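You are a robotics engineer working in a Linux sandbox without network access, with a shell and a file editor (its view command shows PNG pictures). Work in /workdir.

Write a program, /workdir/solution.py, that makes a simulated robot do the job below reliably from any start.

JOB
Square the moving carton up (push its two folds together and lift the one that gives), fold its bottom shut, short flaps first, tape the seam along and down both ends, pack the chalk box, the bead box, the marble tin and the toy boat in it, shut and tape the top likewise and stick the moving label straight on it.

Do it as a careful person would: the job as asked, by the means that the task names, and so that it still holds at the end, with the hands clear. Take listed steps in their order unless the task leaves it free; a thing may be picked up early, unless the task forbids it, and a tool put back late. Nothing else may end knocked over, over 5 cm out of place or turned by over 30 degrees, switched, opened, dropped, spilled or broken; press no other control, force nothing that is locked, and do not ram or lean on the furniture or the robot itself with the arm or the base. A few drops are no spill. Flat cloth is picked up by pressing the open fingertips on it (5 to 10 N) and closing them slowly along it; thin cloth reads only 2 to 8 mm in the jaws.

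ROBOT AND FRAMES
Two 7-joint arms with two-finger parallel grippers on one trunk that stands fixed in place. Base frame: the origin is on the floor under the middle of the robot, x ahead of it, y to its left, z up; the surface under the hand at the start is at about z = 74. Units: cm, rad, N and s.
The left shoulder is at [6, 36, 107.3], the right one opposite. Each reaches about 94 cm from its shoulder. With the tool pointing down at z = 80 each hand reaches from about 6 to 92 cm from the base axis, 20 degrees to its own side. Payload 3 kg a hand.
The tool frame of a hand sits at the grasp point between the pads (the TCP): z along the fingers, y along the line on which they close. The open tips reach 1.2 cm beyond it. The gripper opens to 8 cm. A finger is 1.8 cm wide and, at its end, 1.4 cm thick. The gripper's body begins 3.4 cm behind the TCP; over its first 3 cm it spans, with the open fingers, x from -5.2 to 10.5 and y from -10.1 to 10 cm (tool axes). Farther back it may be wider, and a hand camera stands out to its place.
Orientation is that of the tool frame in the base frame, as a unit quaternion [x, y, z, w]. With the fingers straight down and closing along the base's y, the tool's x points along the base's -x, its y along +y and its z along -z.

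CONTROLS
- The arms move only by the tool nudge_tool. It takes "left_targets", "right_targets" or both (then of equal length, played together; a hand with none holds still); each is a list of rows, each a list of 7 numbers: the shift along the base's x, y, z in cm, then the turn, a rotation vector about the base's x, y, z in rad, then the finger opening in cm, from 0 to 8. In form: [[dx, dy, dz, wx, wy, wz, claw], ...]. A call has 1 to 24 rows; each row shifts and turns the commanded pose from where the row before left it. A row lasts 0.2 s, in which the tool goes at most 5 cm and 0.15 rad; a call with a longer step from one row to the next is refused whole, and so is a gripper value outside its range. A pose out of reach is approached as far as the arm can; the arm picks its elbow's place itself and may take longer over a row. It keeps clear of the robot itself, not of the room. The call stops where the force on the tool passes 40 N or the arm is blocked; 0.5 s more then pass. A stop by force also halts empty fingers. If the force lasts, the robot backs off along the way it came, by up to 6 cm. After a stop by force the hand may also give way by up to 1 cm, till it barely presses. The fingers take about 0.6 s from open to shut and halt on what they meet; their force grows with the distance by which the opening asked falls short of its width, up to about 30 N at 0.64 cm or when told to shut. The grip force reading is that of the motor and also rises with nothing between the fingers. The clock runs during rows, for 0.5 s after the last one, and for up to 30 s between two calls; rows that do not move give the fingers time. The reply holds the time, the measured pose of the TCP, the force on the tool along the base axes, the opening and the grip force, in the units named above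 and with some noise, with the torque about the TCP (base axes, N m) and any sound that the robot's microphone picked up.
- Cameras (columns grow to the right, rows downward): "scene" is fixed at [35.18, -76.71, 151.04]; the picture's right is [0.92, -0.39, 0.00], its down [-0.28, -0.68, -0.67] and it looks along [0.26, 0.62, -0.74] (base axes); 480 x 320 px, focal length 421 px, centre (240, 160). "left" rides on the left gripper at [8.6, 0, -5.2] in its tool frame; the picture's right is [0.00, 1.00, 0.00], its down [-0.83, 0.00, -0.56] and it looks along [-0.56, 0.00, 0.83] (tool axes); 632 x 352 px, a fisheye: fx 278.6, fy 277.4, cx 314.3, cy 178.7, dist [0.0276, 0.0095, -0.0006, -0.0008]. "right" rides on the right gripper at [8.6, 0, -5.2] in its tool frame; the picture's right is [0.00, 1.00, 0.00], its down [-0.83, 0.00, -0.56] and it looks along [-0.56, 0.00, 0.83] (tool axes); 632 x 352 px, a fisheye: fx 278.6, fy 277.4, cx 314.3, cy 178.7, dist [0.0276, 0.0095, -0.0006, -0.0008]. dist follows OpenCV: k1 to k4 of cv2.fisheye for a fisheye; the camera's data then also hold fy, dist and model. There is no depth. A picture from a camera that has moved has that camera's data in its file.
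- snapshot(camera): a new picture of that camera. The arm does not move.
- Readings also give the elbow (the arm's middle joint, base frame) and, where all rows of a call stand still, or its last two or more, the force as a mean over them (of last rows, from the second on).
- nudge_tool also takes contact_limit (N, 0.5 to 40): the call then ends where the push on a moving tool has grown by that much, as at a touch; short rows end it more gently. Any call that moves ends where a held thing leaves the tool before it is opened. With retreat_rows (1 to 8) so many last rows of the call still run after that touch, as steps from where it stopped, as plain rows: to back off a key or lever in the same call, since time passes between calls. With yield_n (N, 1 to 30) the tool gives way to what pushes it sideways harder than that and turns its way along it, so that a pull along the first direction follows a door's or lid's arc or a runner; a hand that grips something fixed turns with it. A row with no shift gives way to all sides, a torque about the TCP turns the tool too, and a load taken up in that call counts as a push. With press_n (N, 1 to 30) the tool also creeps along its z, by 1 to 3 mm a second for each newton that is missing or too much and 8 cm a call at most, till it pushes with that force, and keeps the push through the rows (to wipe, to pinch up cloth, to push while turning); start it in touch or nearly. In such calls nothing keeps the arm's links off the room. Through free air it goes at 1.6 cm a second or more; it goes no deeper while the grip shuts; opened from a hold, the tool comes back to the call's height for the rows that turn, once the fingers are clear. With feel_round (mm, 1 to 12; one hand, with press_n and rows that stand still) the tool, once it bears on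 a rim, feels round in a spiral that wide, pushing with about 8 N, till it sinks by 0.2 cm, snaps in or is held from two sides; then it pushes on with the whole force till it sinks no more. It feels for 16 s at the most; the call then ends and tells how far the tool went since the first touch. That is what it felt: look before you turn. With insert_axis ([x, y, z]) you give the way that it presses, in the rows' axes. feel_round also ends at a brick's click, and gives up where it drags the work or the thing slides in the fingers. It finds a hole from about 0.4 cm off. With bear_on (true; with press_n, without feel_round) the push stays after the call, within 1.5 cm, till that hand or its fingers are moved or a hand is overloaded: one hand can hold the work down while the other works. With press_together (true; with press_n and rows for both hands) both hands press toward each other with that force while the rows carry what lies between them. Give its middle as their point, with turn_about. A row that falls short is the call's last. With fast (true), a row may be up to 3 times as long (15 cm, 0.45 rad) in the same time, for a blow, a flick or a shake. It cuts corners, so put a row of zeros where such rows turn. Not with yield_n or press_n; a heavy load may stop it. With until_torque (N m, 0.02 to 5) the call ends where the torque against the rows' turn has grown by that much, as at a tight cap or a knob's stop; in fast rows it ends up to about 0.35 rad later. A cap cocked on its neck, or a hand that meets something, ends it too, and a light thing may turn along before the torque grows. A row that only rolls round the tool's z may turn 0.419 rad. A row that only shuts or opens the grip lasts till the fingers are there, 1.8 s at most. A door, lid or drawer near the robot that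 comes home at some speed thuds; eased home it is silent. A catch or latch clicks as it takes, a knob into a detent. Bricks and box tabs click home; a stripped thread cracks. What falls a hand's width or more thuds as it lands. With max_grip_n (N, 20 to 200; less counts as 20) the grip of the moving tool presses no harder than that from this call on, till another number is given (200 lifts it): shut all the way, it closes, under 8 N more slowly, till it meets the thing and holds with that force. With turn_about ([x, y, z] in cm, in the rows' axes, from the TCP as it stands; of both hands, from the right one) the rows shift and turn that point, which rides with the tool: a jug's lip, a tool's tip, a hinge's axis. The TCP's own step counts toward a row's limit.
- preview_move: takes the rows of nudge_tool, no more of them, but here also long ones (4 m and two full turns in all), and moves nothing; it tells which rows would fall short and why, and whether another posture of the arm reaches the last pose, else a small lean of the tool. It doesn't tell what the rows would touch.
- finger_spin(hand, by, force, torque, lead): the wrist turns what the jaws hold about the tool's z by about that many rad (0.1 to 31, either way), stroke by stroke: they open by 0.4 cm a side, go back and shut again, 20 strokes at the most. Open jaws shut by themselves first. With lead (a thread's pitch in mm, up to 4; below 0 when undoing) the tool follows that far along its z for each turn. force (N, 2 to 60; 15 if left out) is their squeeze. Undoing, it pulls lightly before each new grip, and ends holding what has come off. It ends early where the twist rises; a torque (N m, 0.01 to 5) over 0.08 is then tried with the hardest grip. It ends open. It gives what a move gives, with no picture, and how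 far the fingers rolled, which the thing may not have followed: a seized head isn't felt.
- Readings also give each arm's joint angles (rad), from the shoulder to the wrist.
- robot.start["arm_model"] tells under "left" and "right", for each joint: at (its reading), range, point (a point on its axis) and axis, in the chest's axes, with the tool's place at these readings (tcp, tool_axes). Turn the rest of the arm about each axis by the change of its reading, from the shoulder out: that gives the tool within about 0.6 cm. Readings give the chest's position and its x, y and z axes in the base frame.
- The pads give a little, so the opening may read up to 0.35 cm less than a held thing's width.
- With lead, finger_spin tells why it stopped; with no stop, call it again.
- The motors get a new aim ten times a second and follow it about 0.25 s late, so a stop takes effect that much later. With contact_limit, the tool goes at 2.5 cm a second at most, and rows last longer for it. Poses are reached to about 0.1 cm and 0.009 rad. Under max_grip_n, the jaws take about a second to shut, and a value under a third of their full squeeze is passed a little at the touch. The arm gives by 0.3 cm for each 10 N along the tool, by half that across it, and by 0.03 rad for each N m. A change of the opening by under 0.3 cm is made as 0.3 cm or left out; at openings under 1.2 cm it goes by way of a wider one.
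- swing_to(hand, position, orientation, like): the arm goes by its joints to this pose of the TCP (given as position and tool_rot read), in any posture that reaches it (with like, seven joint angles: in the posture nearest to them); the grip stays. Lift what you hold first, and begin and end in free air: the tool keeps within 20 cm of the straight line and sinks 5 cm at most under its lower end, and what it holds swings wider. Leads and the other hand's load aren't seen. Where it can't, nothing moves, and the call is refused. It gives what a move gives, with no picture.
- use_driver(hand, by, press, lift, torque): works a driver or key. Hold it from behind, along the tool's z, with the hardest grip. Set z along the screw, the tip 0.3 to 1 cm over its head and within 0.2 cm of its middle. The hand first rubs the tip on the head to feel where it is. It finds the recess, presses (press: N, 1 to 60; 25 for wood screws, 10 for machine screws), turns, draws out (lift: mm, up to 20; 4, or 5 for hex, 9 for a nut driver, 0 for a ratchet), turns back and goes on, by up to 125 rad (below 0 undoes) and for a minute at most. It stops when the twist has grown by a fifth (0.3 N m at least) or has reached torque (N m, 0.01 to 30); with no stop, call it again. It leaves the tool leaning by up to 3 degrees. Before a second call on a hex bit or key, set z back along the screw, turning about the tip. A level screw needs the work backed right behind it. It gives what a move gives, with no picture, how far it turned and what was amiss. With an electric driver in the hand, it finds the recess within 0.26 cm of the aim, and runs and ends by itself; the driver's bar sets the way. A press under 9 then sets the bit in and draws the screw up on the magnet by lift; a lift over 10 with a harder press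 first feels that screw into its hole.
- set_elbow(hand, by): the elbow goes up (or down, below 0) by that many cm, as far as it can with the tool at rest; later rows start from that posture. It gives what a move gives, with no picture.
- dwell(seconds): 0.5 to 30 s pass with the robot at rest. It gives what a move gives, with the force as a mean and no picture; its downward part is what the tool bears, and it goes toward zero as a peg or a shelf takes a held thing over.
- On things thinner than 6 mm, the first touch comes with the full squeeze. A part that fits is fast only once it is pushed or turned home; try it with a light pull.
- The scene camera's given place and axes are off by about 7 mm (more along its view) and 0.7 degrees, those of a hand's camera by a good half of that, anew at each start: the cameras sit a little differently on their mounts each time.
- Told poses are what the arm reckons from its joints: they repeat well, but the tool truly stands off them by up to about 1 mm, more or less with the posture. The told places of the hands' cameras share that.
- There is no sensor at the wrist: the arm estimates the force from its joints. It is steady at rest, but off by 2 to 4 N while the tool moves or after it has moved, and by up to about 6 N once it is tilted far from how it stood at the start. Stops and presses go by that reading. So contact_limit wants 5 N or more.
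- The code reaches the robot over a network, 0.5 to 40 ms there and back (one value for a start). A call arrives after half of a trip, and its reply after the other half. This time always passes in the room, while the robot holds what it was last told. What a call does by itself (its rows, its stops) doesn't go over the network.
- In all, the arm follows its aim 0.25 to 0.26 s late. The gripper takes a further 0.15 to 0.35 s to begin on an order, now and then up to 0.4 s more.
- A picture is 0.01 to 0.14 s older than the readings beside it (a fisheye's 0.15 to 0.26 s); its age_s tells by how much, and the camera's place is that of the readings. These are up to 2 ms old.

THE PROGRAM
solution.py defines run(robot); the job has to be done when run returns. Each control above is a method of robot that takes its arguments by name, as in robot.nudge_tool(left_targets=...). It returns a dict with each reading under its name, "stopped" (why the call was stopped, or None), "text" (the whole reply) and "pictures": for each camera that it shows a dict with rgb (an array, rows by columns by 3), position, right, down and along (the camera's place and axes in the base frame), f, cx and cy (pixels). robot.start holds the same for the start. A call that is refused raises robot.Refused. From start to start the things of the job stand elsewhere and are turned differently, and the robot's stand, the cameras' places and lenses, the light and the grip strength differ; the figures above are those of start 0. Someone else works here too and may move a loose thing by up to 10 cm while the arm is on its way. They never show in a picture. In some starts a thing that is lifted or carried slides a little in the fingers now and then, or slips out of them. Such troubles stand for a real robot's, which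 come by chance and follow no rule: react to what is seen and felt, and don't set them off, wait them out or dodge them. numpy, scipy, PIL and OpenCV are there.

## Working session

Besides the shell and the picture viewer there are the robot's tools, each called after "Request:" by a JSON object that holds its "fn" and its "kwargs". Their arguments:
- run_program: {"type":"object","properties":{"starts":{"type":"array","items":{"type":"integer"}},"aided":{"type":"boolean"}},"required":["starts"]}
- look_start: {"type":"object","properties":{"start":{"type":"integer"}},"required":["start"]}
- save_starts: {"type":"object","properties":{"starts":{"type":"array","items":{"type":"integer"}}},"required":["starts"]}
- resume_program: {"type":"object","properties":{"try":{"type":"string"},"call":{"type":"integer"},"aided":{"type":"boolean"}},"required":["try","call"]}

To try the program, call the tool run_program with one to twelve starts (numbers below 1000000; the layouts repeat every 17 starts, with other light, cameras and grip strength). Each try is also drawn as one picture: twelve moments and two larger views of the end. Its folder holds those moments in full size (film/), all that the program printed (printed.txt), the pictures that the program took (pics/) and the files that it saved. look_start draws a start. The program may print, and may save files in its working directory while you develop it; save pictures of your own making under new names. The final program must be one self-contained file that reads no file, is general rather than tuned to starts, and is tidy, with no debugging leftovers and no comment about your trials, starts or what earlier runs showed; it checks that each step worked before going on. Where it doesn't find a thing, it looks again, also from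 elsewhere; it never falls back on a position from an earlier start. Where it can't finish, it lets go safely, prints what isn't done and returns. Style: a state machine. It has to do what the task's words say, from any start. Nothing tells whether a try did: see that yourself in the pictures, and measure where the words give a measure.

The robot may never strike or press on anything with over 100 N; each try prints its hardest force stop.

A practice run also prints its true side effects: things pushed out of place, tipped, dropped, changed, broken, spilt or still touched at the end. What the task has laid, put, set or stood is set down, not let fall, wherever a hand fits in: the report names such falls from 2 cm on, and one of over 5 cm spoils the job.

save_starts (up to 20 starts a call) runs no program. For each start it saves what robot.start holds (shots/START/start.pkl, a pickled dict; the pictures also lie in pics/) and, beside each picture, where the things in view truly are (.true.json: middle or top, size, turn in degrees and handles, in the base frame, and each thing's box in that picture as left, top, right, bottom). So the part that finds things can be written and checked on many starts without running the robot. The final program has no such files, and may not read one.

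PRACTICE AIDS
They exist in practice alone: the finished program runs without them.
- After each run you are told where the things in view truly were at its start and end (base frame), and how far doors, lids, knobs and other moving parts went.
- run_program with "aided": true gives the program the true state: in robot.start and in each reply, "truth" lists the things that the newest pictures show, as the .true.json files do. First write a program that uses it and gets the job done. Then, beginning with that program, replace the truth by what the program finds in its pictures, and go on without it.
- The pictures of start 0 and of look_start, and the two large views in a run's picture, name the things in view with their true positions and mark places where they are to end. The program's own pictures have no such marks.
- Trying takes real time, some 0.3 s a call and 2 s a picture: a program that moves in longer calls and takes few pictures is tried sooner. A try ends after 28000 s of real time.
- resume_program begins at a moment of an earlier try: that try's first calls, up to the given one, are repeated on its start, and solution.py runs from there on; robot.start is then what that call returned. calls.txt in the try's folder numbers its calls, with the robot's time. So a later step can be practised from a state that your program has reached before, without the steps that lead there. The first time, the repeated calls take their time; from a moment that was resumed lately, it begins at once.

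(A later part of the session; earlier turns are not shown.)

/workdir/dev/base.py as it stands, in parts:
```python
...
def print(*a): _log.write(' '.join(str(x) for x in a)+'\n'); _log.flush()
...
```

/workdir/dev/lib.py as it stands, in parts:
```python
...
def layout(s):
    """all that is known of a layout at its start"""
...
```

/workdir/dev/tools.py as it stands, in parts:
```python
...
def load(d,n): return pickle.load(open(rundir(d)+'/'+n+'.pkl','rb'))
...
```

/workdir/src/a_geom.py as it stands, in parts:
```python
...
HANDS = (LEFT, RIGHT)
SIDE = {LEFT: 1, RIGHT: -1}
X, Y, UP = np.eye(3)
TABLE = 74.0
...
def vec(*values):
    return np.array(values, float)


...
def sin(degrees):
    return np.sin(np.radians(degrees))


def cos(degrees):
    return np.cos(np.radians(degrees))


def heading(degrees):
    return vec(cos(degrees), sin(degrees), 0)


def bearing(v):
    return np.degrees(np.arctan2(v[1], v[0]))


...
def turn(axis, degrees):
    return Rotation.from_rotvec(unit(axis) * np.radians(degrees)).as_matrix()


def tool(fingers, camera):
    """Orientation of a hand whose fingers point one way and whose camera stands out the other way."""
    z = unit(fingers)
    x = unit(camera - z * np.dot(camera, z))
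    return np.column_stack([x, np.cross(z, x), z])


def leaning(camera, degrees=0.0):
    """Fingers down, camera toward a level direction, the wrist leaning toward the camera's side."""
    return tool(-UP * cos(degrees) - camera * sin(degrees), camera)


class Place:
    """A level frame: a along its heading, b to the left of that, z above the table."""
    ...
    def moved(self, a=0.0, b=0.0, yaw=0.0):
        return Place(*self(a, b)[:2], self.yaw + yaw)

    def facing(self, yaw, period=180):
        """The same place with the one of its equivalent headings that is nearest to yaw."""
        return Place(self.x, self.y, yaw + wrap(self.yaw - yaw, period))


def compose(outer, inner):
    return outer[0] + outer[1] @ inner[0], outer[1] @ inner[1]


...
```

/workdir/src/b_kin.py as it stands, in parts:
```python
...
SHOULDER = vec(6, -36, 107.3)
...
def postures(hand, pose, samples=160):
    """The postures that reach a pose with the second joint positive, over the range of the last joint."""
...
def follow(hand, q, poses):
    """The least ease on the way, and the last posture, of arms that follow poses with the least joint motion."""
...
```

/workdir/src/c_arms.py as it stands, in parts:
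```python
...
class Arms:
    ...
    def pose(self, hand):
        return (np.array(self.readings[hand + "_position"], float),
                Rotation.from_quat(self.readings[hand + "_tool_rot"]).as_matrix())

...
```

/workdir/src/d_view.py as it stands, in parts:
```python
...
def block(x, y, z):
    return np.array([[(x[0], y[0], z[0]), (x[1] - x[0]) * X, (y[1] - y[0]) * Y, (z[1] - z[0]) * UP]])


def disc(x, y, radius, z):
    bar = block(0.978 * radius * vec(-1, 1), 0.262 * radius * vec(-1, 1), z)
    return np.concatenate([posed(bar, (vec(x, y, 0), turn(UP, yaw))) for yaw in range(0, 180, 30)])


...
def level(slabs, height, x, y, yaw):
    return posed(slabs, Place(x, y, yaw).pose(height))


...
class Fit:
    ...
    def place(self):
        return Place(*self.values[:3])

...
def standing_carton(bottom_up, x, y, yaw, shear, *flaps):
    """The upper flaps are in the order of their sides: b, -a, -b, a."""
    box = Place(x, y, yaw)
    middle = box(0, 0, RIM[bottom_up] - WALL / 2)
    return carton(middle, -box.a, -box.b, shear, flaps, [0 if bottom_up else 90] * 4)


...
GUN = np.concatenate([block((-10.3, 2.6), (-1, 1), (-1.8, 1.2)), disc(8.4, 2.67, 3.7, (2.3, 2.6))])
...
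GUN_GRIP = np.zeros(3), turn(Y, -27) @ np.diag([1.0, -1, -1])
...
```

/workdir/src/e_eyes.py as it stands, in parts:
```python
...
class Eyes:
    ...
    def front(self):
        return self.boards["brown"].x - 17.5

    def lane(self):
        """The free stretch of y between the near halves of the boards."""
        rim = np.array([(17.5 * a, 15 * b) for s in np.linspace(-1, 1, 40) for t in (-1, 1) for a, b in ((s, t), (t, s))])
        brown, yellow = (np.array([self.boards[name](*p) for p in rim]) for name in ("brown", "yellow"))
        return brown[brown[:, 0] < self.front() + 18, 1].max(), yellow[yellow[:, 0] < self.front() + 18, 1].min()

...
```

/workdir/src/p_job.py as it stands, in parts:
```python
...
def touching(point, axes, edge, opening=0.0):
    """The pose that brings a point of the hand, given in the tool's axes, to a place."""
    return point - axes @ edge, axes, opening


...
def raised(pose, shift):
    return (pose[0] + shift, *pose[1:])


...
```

View /workdir/tmp/m.png

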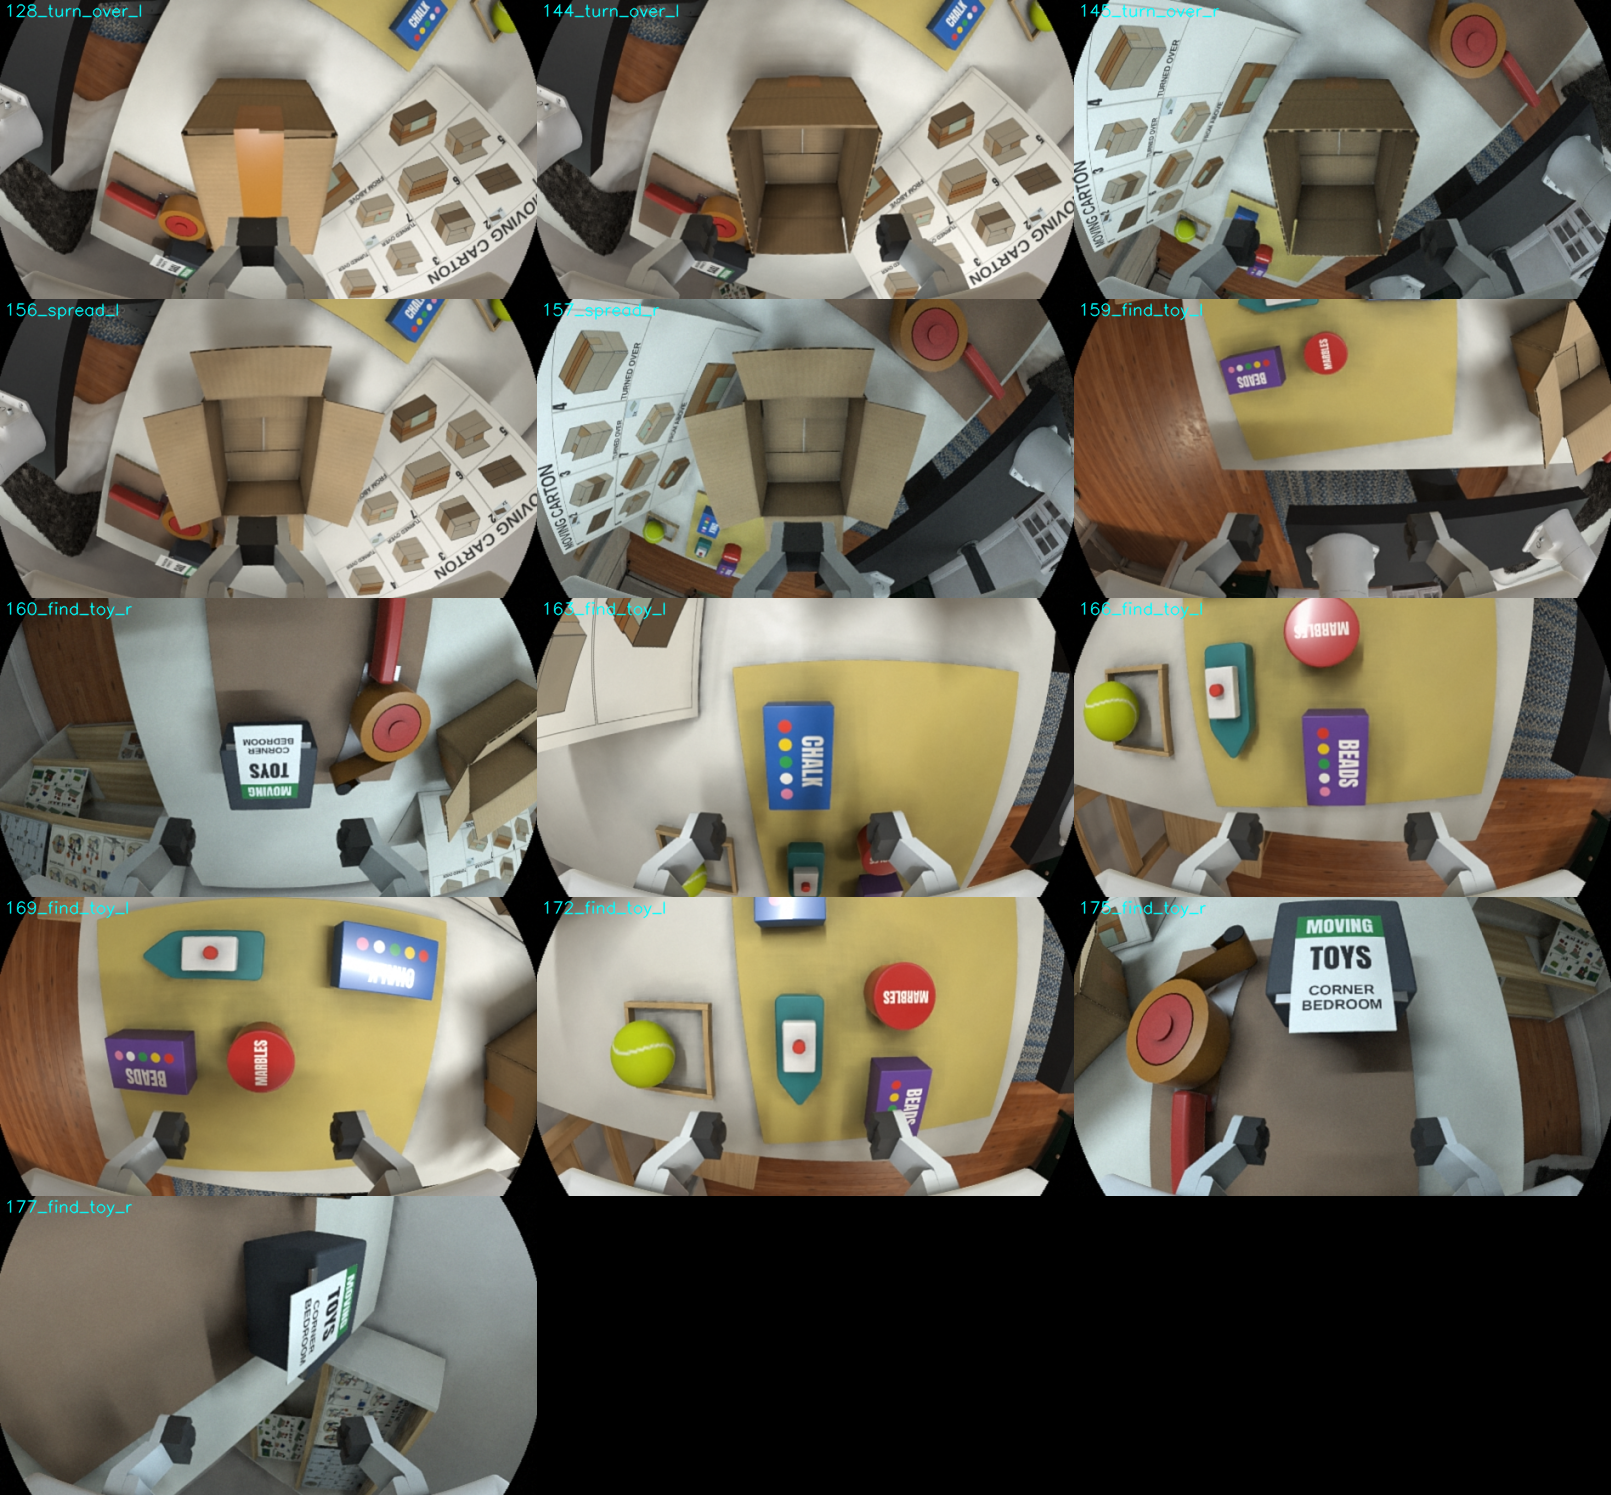

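```bash
cd /workdir; cat dev/lib.py | tail -32; cat > /tmp/t.py <<'E'
exec(open('/workdir/dev/lib.py').read())
import json,glob
for s in range(17):
    T={}
    for f in glob.glob('/workdir/shots/%d/pics/*.true.json'%s)+glob.glob('/workdir/shots/%d/*.true.json'%s):
        d=json.load(open(f)); d=d if isinstance(d,list) else d.get('things',d)
        for t in d: T[t['name']]=t
    names=('chalk box','bead box','marble tin','toy boat')
    def rim(t):
        p=Place(*t['centre'][:2],t['yaw']); L,W=t['size'][:2]
        if 'tin' in t['name']: return np.array([p(2.7*cos(a),2.7*sin(a)) for a in range(0,360,10)])
        return np.array([p(L/2*a,W/2*b) for s in np.linspace(-1,1,15) for u in(-1,1) for a,b in((s,u),(u,s))])
    have=[n for n in names if n in T]
    gap=min([np.linalg.norm(rim(T[a])[:,None]-rim(T[b]),axis=2).min() for a in have for b in have if a<b] or [0])
    other=[(n,T[n].get('centre',[0,0])[:2]) for n in T if not any(k in n for k in('carton','board','gun','label')) and n not in names]
    print(s,' '.join('%s(%.0f,%.0f,%.0f)'%(n[:3] if n[:3]!='toy' else 'boa',*T[n]['centre'][:2],T[n]['yaw']) for n in have),'gap %.1f'%gap,'L',T.get('moving label',{}).get('centre',[0,0])[:2],T.get('moving label',{}).get('yaw'),other)
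E
python3 /tmp/t.py
```

```text
    """all that is known of a layout at its start"""
    T={}
    fs=[f for k in range(s%17,400,17) for f in glob.glob('/workdir/shots/%d/pics/*.true.json'%k)]
    for f in fs:
        for t in json.load(open(f))['things']: T[t['name']]=t
    for k in range(s%17,400,17):
        for f in glob.glob('/workdir/runs/*_start%d/[lr][12].pkl'%k)+glob.glob('/workdir/runs/*_start%d/00?_survey*.pkl'%k):
            try:
                for t in rd(f)['truth'] or []: T.setdefault(t['name'],t)
            except Exception: pass
    return T
def show(ims,cols=2,scale=1):
    ims=[cv2.resize(i,None,fx=scale,fy=scale,interpolation=cv2.INTER_AREA if scale<1 else cv2.INTER_CUBIC) for i in ims]
    H=max(i.shape[0] for i in ims); W=max(i.shape[1] for i in ims); out=np.zeros((-(-len(ims)//cols)*H,cols*W,3),np.uint8)
    for k,i in enumerate(ims): out[k//cols*H:k//cols*H+i.shape[0],k%cols*W:k%cols*W+i.shape[1]]=i if i.ndim==3 else i[...,None]
    cv2.imwrite('/workdir/tmp/m.png',out[...,::-1])
def start_of(f): return int(f.split('_start')[1].split('/')[0])
def runviews(d,pat='*'):
    """views of a run with the cameras as calibrated there"""
    d=glob.glob('/workdir/runs/%s*'%d)[0]; ck=rd(sorted(glob.glob(d+'/ck_*.pkl'))[-1]); C=cams()
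    for h in HANDS: C[h].__dict__.update(ck['cams'][h])
    return [view(f,C) for f in sorted(glob.glob(d+'/[0-9]*_%s.pkl'%pat))]
def ortho(v,P,z,ar,br,res=20):
    A,B=np.meshgrid(np.arange(ar[0],ar[1],1/res),np.arange(br[1],br[0],-1/res))
    im=v.sample(v.raw,v.project(P(0,0,z)+A[...,None]*P.a+B[...,None]*P.b)).copy(); ov=im.copy()
    for a in range(int(np.ceil(ar[0])),int(ar[1])+1):
        x=int((a-ar[0])*res); cv2.line(ov,(x,0),(x,9999),(0,255,255),1)
        if a%2==0: cv2.putText(im,str(a),(x+1,10),0,.35,(0,0,255),1); cv2.putText(ov,str(a),(x+1,10),0,.35,(0,0,255),1)
    for b in range(int(np.ceil(br[0])),int(br[1])+1):
        y=int((br[1]-b)*res); cv2.line(ov,(0,y),(9999,y),(0,255,255),1)
        if b%2==0: cv2.putText(im,str(b),(1,y-1),0,.35,(0,0,255),1); cv2.putText(ov,str(b),(1,y-1),0,.35,(0,0,255),1)
    return cv2.addWeighted(im,.8,ov,.2,0)
0 cha(52,17,-4) bea(73,26,-4) mar(63,25,-91) boa(67,17,-5) gap 3.5 L [68.9, -52.4] -91.0 []
1 cha(78,15,77) bea(73,37,77) mar(72,27,-10) boa(81,30,76) gap 3.5 L [80.7, -57.9] -90.0 []
2 cha(42,29,-4) bea(64,38,-4) mar(53,37,-91) boa(58,28,-5) gap 3.6 L [63.1, -44.9] -87.0 []
3 cha(52,32,-3) bea(74,41,-3) mar(63,41,-90) boa(68,32,-4) gap 3.6 L [70.0, -37.1] -92.0 []
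4 cha(46,53,-101) bea(52,31,-101) mar(53,41,172) boa(44,38,-102) gap 3.5 L [66.0, -41.4] -87.0 []
5 cha(66,40,172) bea(45,33,172) mar(55,33,85) boa(51,42,171) gap 3.6 L [63.4, -58.9] -91.0 []
6 cha(58,22,-3) bea(78,31,-3) mar(68,31,-90) boa(73,22,-4) gap 3.6 L [74.2, -50.4] -92.0 []
7 cha(64,29,96) bea(52,48,96) mar(54,38,9) boa(61,44,95) gap 3.5 L [59.0, -47.7] -88.0 []
8 cha(84,20,84) bea(76,41,84) mar(76,31,-3) boa(85,35,83) gap 3.5 L [79.0, -59.8] -90.0 []
9 cha(47,19,-3) bea(68,27,-3) mar(58,27,-90) boa(63,18,-4) gap 3.6 L [67.0, -53.0] -89.0 []
10 cha(55,59,-103) bea(59,37,-103) mar(61,47,170) boa(52,44,-104) gap 3.6 L [72.8, -40.4] -86.0 []
11 cha(52,17,-3) bea(74,26,-3) mar(63,26,-90) boa(68,17,-4) gap 3.6 L [68.7, -52.0] -93.0 []
12 cha(52,22,-3) bea(74,31,-3) mar(63,31,-90) boa(68,22,-4) gap 3.6 L [70.0, -49.1] -88.0 []
13 cha(50,27,-3) bea(71,36,-3) mar(61,36,-90) boa(66,27,-4) gap 3.6 L [72.4, -49.0] -82.0 []
14 cha(52,17,-3) bea(74,26,-3) mar(63,26,-90) boa(68,17,-4) gap 3.6 L [70.8, -53.3] -94.0 []
15 cha(51,44,-89) bea(62,23,-89) mar(60,33,-176) boa(52,28,-90) gap 3.5 L [71.2, -46.3] -86.0 []
16 cha(52,35,-3) bea(73,44,-3) mar(63,44,-90) boa(68,35,-4) gap 3.5 L [69.0, -36.6] -90.0 []
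```

```bash
cd /workdir; cat > dev/clear.py <<'E'
exec(open('/workdir/dev/lib.py').read())
def cloud(slabs,d=0.7):
    out=[]
    for s in slabs:
        n=[max(2,int(np.linalg.norm(e)/d)+1) for e in s[1:]]
        g=np.stack(np.meshgrid(*[np.linspace(0,1,k) for k in n]),-1).reshape(-1,3); g=g[((g==0)|(g==1)).any(1)]
        out.append(s[0]+g@s[1:])
    return np.concatenate(out)
HAND=cloud(np.concatenate([block((-3.2,3.2),(-7,7),(-10,-3.4)),block((-2.3,2.3),(-10.2,10.2),(-10,-3.4)),block((-5.2,0),(-3,3),(-7.5,-4)),block((7,9.85),(-3.5,3.5),(-7,-4.4)),block((7,11.5),(-3.5,3.5),(-9,-6.9)),block((-4.4,4.4),(-4.4,4.4),(-28,-10))]))
def fingers(o): return cloud(np.concatenate([block((-.9,.9),(s*o/2,s*(o/2+1.4)),(-1.5,1.2)) for s in(1,-1)]+[block((-1,1),(s*o/2,s*(o/2+2.6)),(-3.4,-1.5)) for s in(1,-1)]))
def hand(pose,o=8): return pose[0]+np.r_[HAND,fingers(o)]@pose[1].T
def gap(a,b): return cKDTree(b).query(a)[0].min()
def scene(s):
    T=layout(s); P=lambda n:Place(*T[n]['centre'][:2],T[n]['yaw'])
    e=Eyes(None); e.boards={'yellow':P('small yellow play board'),'brown':P('small brown play board')}
    for k,p in e.boards.items():
        L,W=T['small %s play board'%k]['size'][:2]
        if L<W: e.boards[k]=p.moved(yaw=90)
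    low,high=e.lane(); shove=max(0,43.4-(high-low)) if high-low<43.5 else 0
    toys={n:(Place(T[n]['centre'][0],T[n]['centre'][1]+shove,T[n]['yaw']),T[n]['size']) for n in('chalk box','bead box','marble tin','toy boat')}
    g=P('red tape gun').moved(-5,-1.67)
    gun=cloud(level(np.concatenate([GUN,disc(8.4,2.67,5.5,(-2.9,2.9)),disc(19.05,-3.3,1.3,(-2.9,2.9))]),4,*g.values))
    return dict(T=T,front=e.front(),low=low,high=high,shove=shove,toys=toys,gun=gun,g=g,feeder=cloud(level(block((-5.5,5.5),(-5.5,5.5),(1,8.6)),0,*P('label feeder').values)) if 'label feeder' in T else gun,
      toyc=np.concatenate([cloud(level(block((-L/2,L/2),(-W/2,W/2),(0,H)),1.1,*p.values)) for p,(L,W,H) in toys.values()]))
def pressing(place,height,roll):
    rolled,pitch=turn(UP,place.yaw)@turn(X,roll),np.interp(roll,[30,150],[30,-32]); c=.9*np.sign(pitch)
    return {h:touching(place(0,0,height)+rolled@vec(s*11.35,0,c),rolled@tool(vec(-s*cos(pitch),0,-sin(pitch)),-UP),vec(-c,0,1.2)) for h,s in SIDE.items()}
E
cat > /tmp/t.py <<'E'
exec(open('/workdir/dev/clear.py').read())
for s in range(17):
    try: S=scene(s)
    except Exception as e: print(s,'?',e); continue
    x=max(S['front']+8,58); out=[]
    y0=np.clip(-4,S['low']+18,max(S['low']+18,S['high']-17))
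    for y in (y0,min(y0,max(S['low']+18,S['high']+S['shove']-25))):
        w=Place(x,y,bearing(vec(x,y,0)-SHOULDER)+95-(x-55)*0.15)
        box=cloud(standing_carton(False,*w.values,90,-63,-63,-63,-63))
        toy=[]
        for n,(p,(L,W,H)) in S['toys'].items():
            c=p.facing(36).a if 'tin' not in n else heading(36)
            toy.append(min(gap(hand((p(0,0,1.1+H-.3+z),leaning(c,-14)),W+1.6),box) for z in(0,6)))
        ob=np.r_[S['gun'],S['feeder'],S['toyc']]
        to=[min(gap(hand(raised(pressing(w,h,r)[H],SIDE[H]*w.a*k)),ob) for k in(0,3)) for h,r in((12.3,0),(5.75,180)) for H in HANDS]
        gg=gap(hand(compose(S['g'].pose(4),GUN_GRIP),7),cloud(standing_carton(True,*w.values,90,45,80,45,80)))
        out.append('y%5.1f toys %s turn %s gun %4.1f'%(y,' '.join('%4.1f'%v for v in toy),' '.join('%4.1f'%v for v in to),gg))
    print('%2d f%.0f %3.0f %2.0f+%.0f'%(s,S['front'],S['low'],S['high'],S['shove']),' | '.join(out))
E
python3 /tmp/t.py
```

```text
 0 f45 -29 12+3 y -5.4 toys  0.1  7.5  5.2  0.0 turn  2.9  1.7  2.2  1.1 gun  8.3 | y-10.8 toys  2.2 12.7 11.0  3.4 turn  3.8  0.1  5.2  0.0 gun  2.9
1 ? 'small brown play board'
 2 f38 -22 24+0 y -4.0 toys  9.1 13.8 11.6  3.9 turn  5.9  3.5  6.7  0.2 gun  8.4 | y -4.0 toys  9.1 13.8 11.6  3.9 turn  5.9  3.5  6.7  0.2 gun  8.4
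 3 f46 -13 27+3 y  4.5 toys  2.4 13.6 11.1  3.1 turn  8.5  0.8  6.3  0.2 gun  2.9 | y  4.5 toys  2.4 13.6 11.1  3.1 turn  8.5  0.8  6.3  0.2 gun  2.9
 4 f41 -19 24+0 y -1.0 toys 27.4  6.3 13.2 13.7 turn  7.6  2.6  5.5  0.1 gun  6.1 | y -1.0 toys 27.4  6.3 13.2 13.7 turn  7.6  2.6  5.5  0.1 gun  6.1
 5 f39 -36 16+0 y -4.0 toys 16.6 11.6  7.8 16.7 turn  9.5 10.9  9.2  7.1 gun 17.4 | y -9.0 toys 21.2 16.1 11.8 21.6 turn 13.1  6.6 11.8  2.5 gun 12.4
6 ? 'small brown play board'
 7 f34 -25 17+1 y -4.0 toys  9.4 26.9 13.9 23.3 turn 13.5  6.4 10.4  2.6 gun 12.7 | y -6.7 toys 11.8 29.4 16.3 25.6 turn 14.6  5.3 11.6  0.4 gun 10.4
 8 f54 -37 12+0 y -4.8 toys  5.9 21.9 11.6 19.5 turn 18.7  5.8 16.9  5.5 gun 16.6 | y-12.8 toys 12.3 28.9 18.2 26.4 turn 20.6  0.1 18.7  1.2 gun  8.7
9 ? 'small brown play board'
10 ? 'small brown play board'
11 ? 'small brown play board'
12 f45 -26 17+0 y -4.0 toys  0.2  9.2  6.7  0.2 turn  3.7  1.3  3.0  0.3 gun  7.0 | y -8.0 toys  1.4 12.8 10.8  3.1 turn  4.3  0.2  5.3  0.1 gun  3.0
13 ? 'small brown play board'
14 f47 -29 12+3 y -5.0 toys  0.1  8.0  5.4  0.1 turn  3.0  1.0  2.3  1.7 gun  8.9 | y-10.4 toys  1.6 12.8 11.0  3.3 turn  3.8  0.1  5.1  0.1 gun  3.4
15 ? 'small brown play board'
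16 f44 -14 30+0 y  4.2 toys  2.6 13.8 11.4  3.4 turn  8.5  1.5  6.4  0.1 gun  3.4 | y  4.2 toys  2.6 13.8 11.4  3.4 turn  8.5  1.5  6.4  0.1 gun  3.4
```

```bash
cd /workdir; sed -i 's/np.interp(roll,\[30,150\],\[30,-32\])/np.interp(roll,[30,150],[42,-32])/' dev/clear.py; python3 - <<'E'
s=open('/workdir/dev/clear.py').read()
s=s.replace("T=layout(s); P=","T=layout(s)\n    if 'small brown play board' not in T:\n        L=T['moving label']; p=Place(*L['centre'][:2],L['yaw']).moved(7.35,7.5); p=Place(*L['centre'][:2],L['yaw']).moved(-7.85,-6.9); T['small brown play board']=dict(centre=[p.x,p.y],yaw=p.yaw,size=[30,35])\n    P=")
open('/workdir/dev/clear.py','w').write(s)
E
cat > /tmp/t.py <<'E'
exec(open('/workdir/dev/clear.py').read())
for s in range(17):
    try: S=scene(s)
    except Exception as e: print(s,'?',e); continue
    x=max(S['front']+8,58); out=[]
    y=max(S['low']+17.5,min(-4,S['high']+S['shove']-25))
    w=Place(x,y,bearing(vec(x,y,0)-SHOULDER)+95-(x-55)*0.15)
    box=cloud(standing_carton(False,*w.values,90,-63,-63,-63,-63))
    toy=[]
    for n,(p,(L,W,H)) in S['toys'].items():
        c=p.facing(36).a if 'tin' not in n else heading(36)
        toy.append(min(gap(hand((p(0,0,1.1+H-.3+z),leaning(c,-14)),W+1.6),box) for z in(0,6)))
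    ob=np.r_[S['gun'],S['feeder'],S['toyc']]
    to=[min(gap(hand(raised(pressing(w,h,r)[H],SIDE[H]*w.a*k)),ob) for k in(0,3)) for h,r in((10.8,0),(7.25,180)) for H in HANDS]
    gg=gap(hand(compose(S['g'].pose(4),GUN_GRIP),7),cloud(standing_carton(True,*w.values,90,45,80,45,80)))
    es=[]
    for mid,dx,H in((97,0,21),(97,3,21),(105,3,21)):
      for h in HANDS:
        P=[pressing(w,10.8,0)[h]]+[pressing(Place(x+dx,y,mid),H,r)[h] for r in range(0,181,15)]+[pressing(w,7.25,180)[h]]
        es.append(follow(h,postures(h,P[0],80),P)[0].max())
    print('%2d f%.0f %3.0f %2.0f+%.0f'%(s,S['front'],S['low'],S['high'],S['shove']),'y%5.1f %.0f toys %s turn %s gun %4.1f'%(y,w.yaw,' '.join('%4.1f'%v for v in toy),' '.join('%4.1f'%v for v in to),gg),' '.join('%5.2f'%e for e in es))
E
python3 /tmp/t.py
```

```text
 0 f45 -29 12+3 y-10.8 120 toys  2.2 12.7 11.0  3.4 turn  4.5  0.6  6.3  0.1 gun  2.9  0.20  0.43  0.26  0.45  0.17  0.48
 1 f56 -35  7+1 y-16.6 112 toys 10.3 28.5 17.1 24.6 turn 13.5  0.6 11.1  0.1 gun  3.1  0.43  0.47  0.49  0.50  0.38  0.44
 2 f38 -22 24+0 y -4.0 126 toys  9.1 13.8 11.6  3.9 turn  6.5  3.7  7.8  1.0 gun  8.4  0.17  0.41  0.20  0.45  0.16  0.50
 3 f46 -13 27+3 y  4.0 132 toys  2.8 14.0 11.5  3.5 turn  9.2  0.7  7.7  0.3 gun  2.4  0.19  0.44  0.19  0.45  0.13  0.49
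 4 f41 -19 24+0 y -1.5 128 toys 27.8  6.7 13.6 14.1 turn  8.1  2.5  6.9  0.3 gun  5.7  0.18  0.42  0.18  0.47  0.11  0.49
 5 f39 -36 16+0 y -9.0 122 toys 21.2 16.1 11.8 21.6 turn 13.0  6.7 12.9  3.7 gun 12.4  0.19  0.43  0.22  0.44  0.17  0.48
 6 f50 -27 17+0 y -8.0 123 toys  1.2 15.0 12.3  4.6 turn  8.1  0.6  6.6  0.1 gun  3.3  0.17  0.44  0.22  0.44  0.15  0.48
 7 f34 -25 17+1 y -6.7 124 toys 11.8 29.4 16.3 25.6 turn 14.5  5.4 12.1  1.1 gun 10.4  0.18  0.43  0.22  0.44  0.16  0.49
 8 f54 -37 12+0 y-12.8 116 toys 12.3 28.9 18.2 26.4 turn 20.4  1.0 18.9  2.0 gun  8.7  0.36  0.44  0.41  0.50  0.30  0.49
 9 f42 -30 14+0 y-11.5 120 toys  4.2 12.3  9.8  2.4 turn  4.3  0.6  5.9  0.1 gun  3.7  0.21  0.43  0.26  0.45  0.19  0.48
10 f48 -18 30+0 y -0.5 129 toys 32.4 11.8 18.9 17.5 turn 14.7  0.6 11.9  0.1 gun  2.4  0.16  0.43  0.18  0.47  0.15  0.48
11 f45 -28 12+3 y -9.5 122 toys  1.5 12.8 10.9  3.2 turn  4.8  0.6  6.3  0.1 gun  3.5  0.21  0.43  0.23  0.44  0.18  0.48
12 f45 -26 17+0 y -8.0 123 toys  1.4 12.8 10.8  3.1 turn  5.2  0.6  6.4  0.1 gun  3.0  0.17  0.44  0.22  0.44  0.15  0.48
13 ? 'red tape gun'
14 f47 -29 12+3 y-10.4 121 toys  1.6 12.8 11.0  3.3 turn  4.7  0.6  6.2  0.1 gun  3.4  0.20  0.43  0.25  0.45  0.17  0.48
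15 f46 -24 16+3 y -5.5 125 toys 25.5  6.9 14.0 10.7 turn  8.8  0.6  7.9  0.2 gun  3.4  0.17  0.42  0.19  0.45  0.14  0.49
16 f44 -14 30+0 y  3.7 132 toys  3.1 14.2 11.8  3.9 turn  9.2  1.3  7.9  0.2 gun  3.0  0.18  0.44  0.19  0.45  0.13  0.49
```

```bash
cd /workdir; sed -i 's/\[42,-32\]/[44,-45]/' dev/clear.py; sed -i 's/10\.8/10.6/g; s/7\.25/7.45/g; s/SIDE\[H\]\*w.a\*k)/(SIDE[H]*w.a+UP)*k)/; s/((97,0,21),(97,3,21),(105,3,21))/((97,3,21),(90,3,21),(90,6,21))/' /tmp/t.py; python3 /tmp/t.py
```

```text
 0 f45 -29 12+3 y-10.8 120 toys  2.2 12.7 11.0  3.4 turn  6.0  0.8  9.7  1.0 gun  2.9  0.21  0.36  0.28  0.30  0.32  0.35
 1 f56 -35  7+1 y-16.6 112 toys 10.3 28.5 17.1 24.6 turn 14.4  0.8 12.9  2.1 gun  3.1  0.29  0.41  0.44  0.38  0.44  0.41
 2 f38 -22 24+0 y -4.0 126 toys  9.1 13.8 11.6  3.9 turn  8.4  5.0 11.4  2.4 gun  8.4  0.15  0.34  0.20  0.30  0.24  0.33
 3 f46 -13 27+3 y  4.0 132 toys  2.8 14.0 11.5  3.5 turn  9.6  0.8 10.6  2.1 gun  2.4  0.09  0.36  0.16  0.29  0.20  0.34
 4 f41 -19 24+0 y -1.5 128 toys 27.8  6.7 13.6 14.1 turn  8.8  3.0 10.1  1.8 gun  5.7  0.14  0.34  0.18  0.28  0.22  0.33
 5 f39 -36 16+0 y -9.0 122 toys 21.2 16.1 11.8 21.6 turn 14.5  6.9 17.7  7.2 gun 12.4  0.19  0.36  0.25  0.30  0.30  0.35
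 6 f50 -27 17+0 y -8.0 123 toys  1.2 15.0 12.3  4.6 turn  8.4  0.8  9.7  2.9 gun  3.3  0.19  0.36  0.25  0.31  0.30  0.34
 7 f34 -25 17+1 y -6.7 124 toys 11.8 29.4 16.3 25.6 turn 15.7  5.5 14.2  2.5 gun 10.4  0.17  0.36  0.22  0.31  0.27  0.33
 8 f54 -37 12+0 y-12.8 116 toys 12.3 28.9 18.2 26.4 turn 20.4  1.7 19.3  5.9 gun  8.7  0.32  0.40  0.38  0.36  0.42  0.40
 9 f42 -30 14+0 y-11.5 120 toys  4.2 12.3  9.8  2.4 turn  5.7  0.8  9.3  1.1 gun  3.7  0.21  0.36  0.30  0.30  0.34  0.35
10 f48 -18 30+0 y -0.5 129 toys 32.4 11.8 18.9 17.5 turn 16.3  0.8 14.7  1.0 gun  2.4  0.12  0.35  0.18  0.28  0.21  0.34
11 f45 -28 12+3 y -9.5 122 toys  1.5 12.8 10.9  3.2 turn  6.1  0.8  9.5  1.8 gun  3.5  0.19  0.36  0.25  0.30  0.31  0.35
12 f45 -26 17+0 y -8.0 123 toys  1.4 12.8 10.8  3.1 turn  6.3  0.8  9.5  1.0 gun  3.0  0.19  0.36  0.25  0.30  0.30  0.34
13 ? 'red tape gun'
14 f47 -29 12+3 y-10.4 121 toys  1.6 12.8 11.0  3.3 turn  6.0  0.8  9.5  2.3 gun  3.4  0.21  0.36  0.27  0.30  0.32  0.35
15 f46 -24 16+3 y -5.5 125 toys 25.5  6.9 14.0 10.7 turn  9.8  0.8 10.0  1.2 gun  3.4  0.17  0.35  0.21  0.31  0.25  0.33
16 f44 -14 30+0 y  3.7 132 toys  3.1 14.2 11.8  3.9 turn  9.8  1.4 10.9  1.8 gun  3.0  0.10  0.36  0.16  0.29  0.20  0.34
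```

```bash
cd /workdir; cat > /tmp/t.py <<'E'
exec(open('/workdir/dev/clear.py').read())
import itertools
w=Place(0,0,0); box=cKDTree(cloud(standing_carton(False,0,0,0,90,-60,-60,-60,-60),0.15))
def sd(P,others):
    # signed clearance against the walls, flaps and toys
    z=P[:,2]-TABLE; out=[]
    for c,half in((P[:,0],11),(P[:,1],7.5)):
        e=np.abs(c)-half; u=z-10.35
        out.append(np.maximum(-e,u*sin(60)-e*cos(60)).min() if 0 else np.where(u<0,-e,np.maximum(-e,u*sin(60)-e*cos(60))).min())
    for (a,b,L,W,top) in others: out.append(np.maximum.reduce([np.abs(P[:,0]-a)-W/2,np.abs(P[:,1]-b)-L/2,z-top]).min())
    return min(out)
HAND=cloud(np.concatenate([block((-3.2,3.2),(-7,7),(-10,-3.4)),block((-2.3,2.3),(-10.2,10.2),(-10,-3.4)),block((-5.2,0),(-3,3),(-7.5,-4)),block((7,9.85),(-3,3),(-7,-4.4)),block((7,11.5),(-3,3),(-9,-6.9)),block((-4.4,4.4),(-4.4,4.4),(-28,-10))]),0.5)
def best(name,W,others,As,rolls,z0s):
    H=np.r_[HAND,fingers(W+.6)]
    for z0 in z0s:
        r=[]
        for a,b,roll,lean in itertools.product(As,np.arange(-1,2.1,.25),rolls,range(6,25,2)):
            ax=turn(w.b,-roll)@leaning(-w.b,-lean); r.append((round(sd(w(a,b,z0)+H@ax.T,others),2),a,b,roll,lean))
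        print(name,z0,sorted(r)[::-1][:3])
best('chalk',5.4,[],[0],[0],[3.3,3.8,4.3,4.8,5.4])
best('beads',5,[(0,0,9.2,5.4,3.35)],[5.8,6.2,6.6],[18,22,26],[5.2,5.6,6,6.4])
best('tin',5.4,[(0,0,9.2,5.4,3.35),(6.8,0,7.8,5,4.15)],[-5.8,-6.2,-6.6],[-16,-19,-22],[5.6,6,6.4])
E
python3 /tmp/t.py
```

```text
chalk 3.3 [(np.float64(0.46), 0, np.float64(-1.0), 0, 24), (np.float64(0.37), 0, np.float64(-0.5), 0, 22), (np.float64(0.34), 0, np.float64(-0.75), 0, 24)]
chalk 3.8 [(np.float64(0.7), 0, np.float64(-1.0), 0, 24), (np.float64(0.62), 0, np.float64(-0.75), 0, 22), (np.float64(0.56), 0, np.float64(-1.0), 0, 22)]
chalk 4.3 [(np.float64(0.8), 0, np.float64(-1.0), 0, 22), (np.float64(0.76), 0, np.float64(-0.75), 0, 20), (np.float64(0.7), 0, np.float64(-1.0), 0, 24)]
chalk 4.8 [(np.float64(0.8), 0, np.float64(-0.75), 0, 20), (np.float64(0.8), 0, np.float64(-0.75), 0, 18), (np.float64(0.8), 0, np.float64(-1.0), 0, 22)]
chalk 5.4 [(np.float64(0.8), 0, np.float64(0.0), 0, 14), (np.float64(0.8), 0, np.float64(-0.25), 0, 16), (np.float64(0.8), 0, np.float64(-0.25), 0, 14)]
beads 5.2 [(np.float64(-0.19), 6.6, np.float64(1.5), 26, 8), (np.float64(-0.19), 6.6, np.float64(1.25), 26, 10), (np.float64(-0.19), 6.2, np.float64(1.5), 26, 8)]
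beads 5.6 [(np.float64(-0.03), 6.2, np.float64(0.25), 26, 18), (np.float64(-0.03), 6.2, np.float64(0.0), 26, 18), (np.float64(-0.03), 6.2, np.float64(-0.25), 26, 18)]
beads 6 [(np.float64(0.12), 6.2, np.float64(0.25), 26, 16), (np.float64(0.12), 6.2, np.float64(0.0), 26, 16), (np.float64(0.1), 6.2, np.float64(0.0), 26, 18)]
beads 6.4 [(np.float64(0.24), 6.2, np.float64(1.0), 22, 10), (np.float64(0.24), 6.2, np.float64(0.25), 26, 14), (np.float64(0.24), 5.8, np.float64(1.0), 22, 10)]
tin 5.6 [(np.float64(-0.17), -6.2, np.float64(1.75), -22, 6), (np.float64(-0.18), -6.2, np.float64(1.5), -22, 8), (np.float64(-0.21), -6.2, np.float64(1.25), -22, 10)]
tin 6 [(np.float64(-0.08), -6.2, np.float64(0.75), -22, 14), (np.float64(-0.08), -6.2, np.float64(0.5), -22, 14), (np.float64(-0.08), -6.2, np.float64(0.25), -22, 14)]
tin 6.4 [(np.float64(0.22), -5.8, np.float64(1.25), -19, 8), (np.float64(0.16), -5.8, np.float64(1.0), -22, 10), (np.float64(0.14), -5.8, np.float64(0.75), -22, 12)]
```

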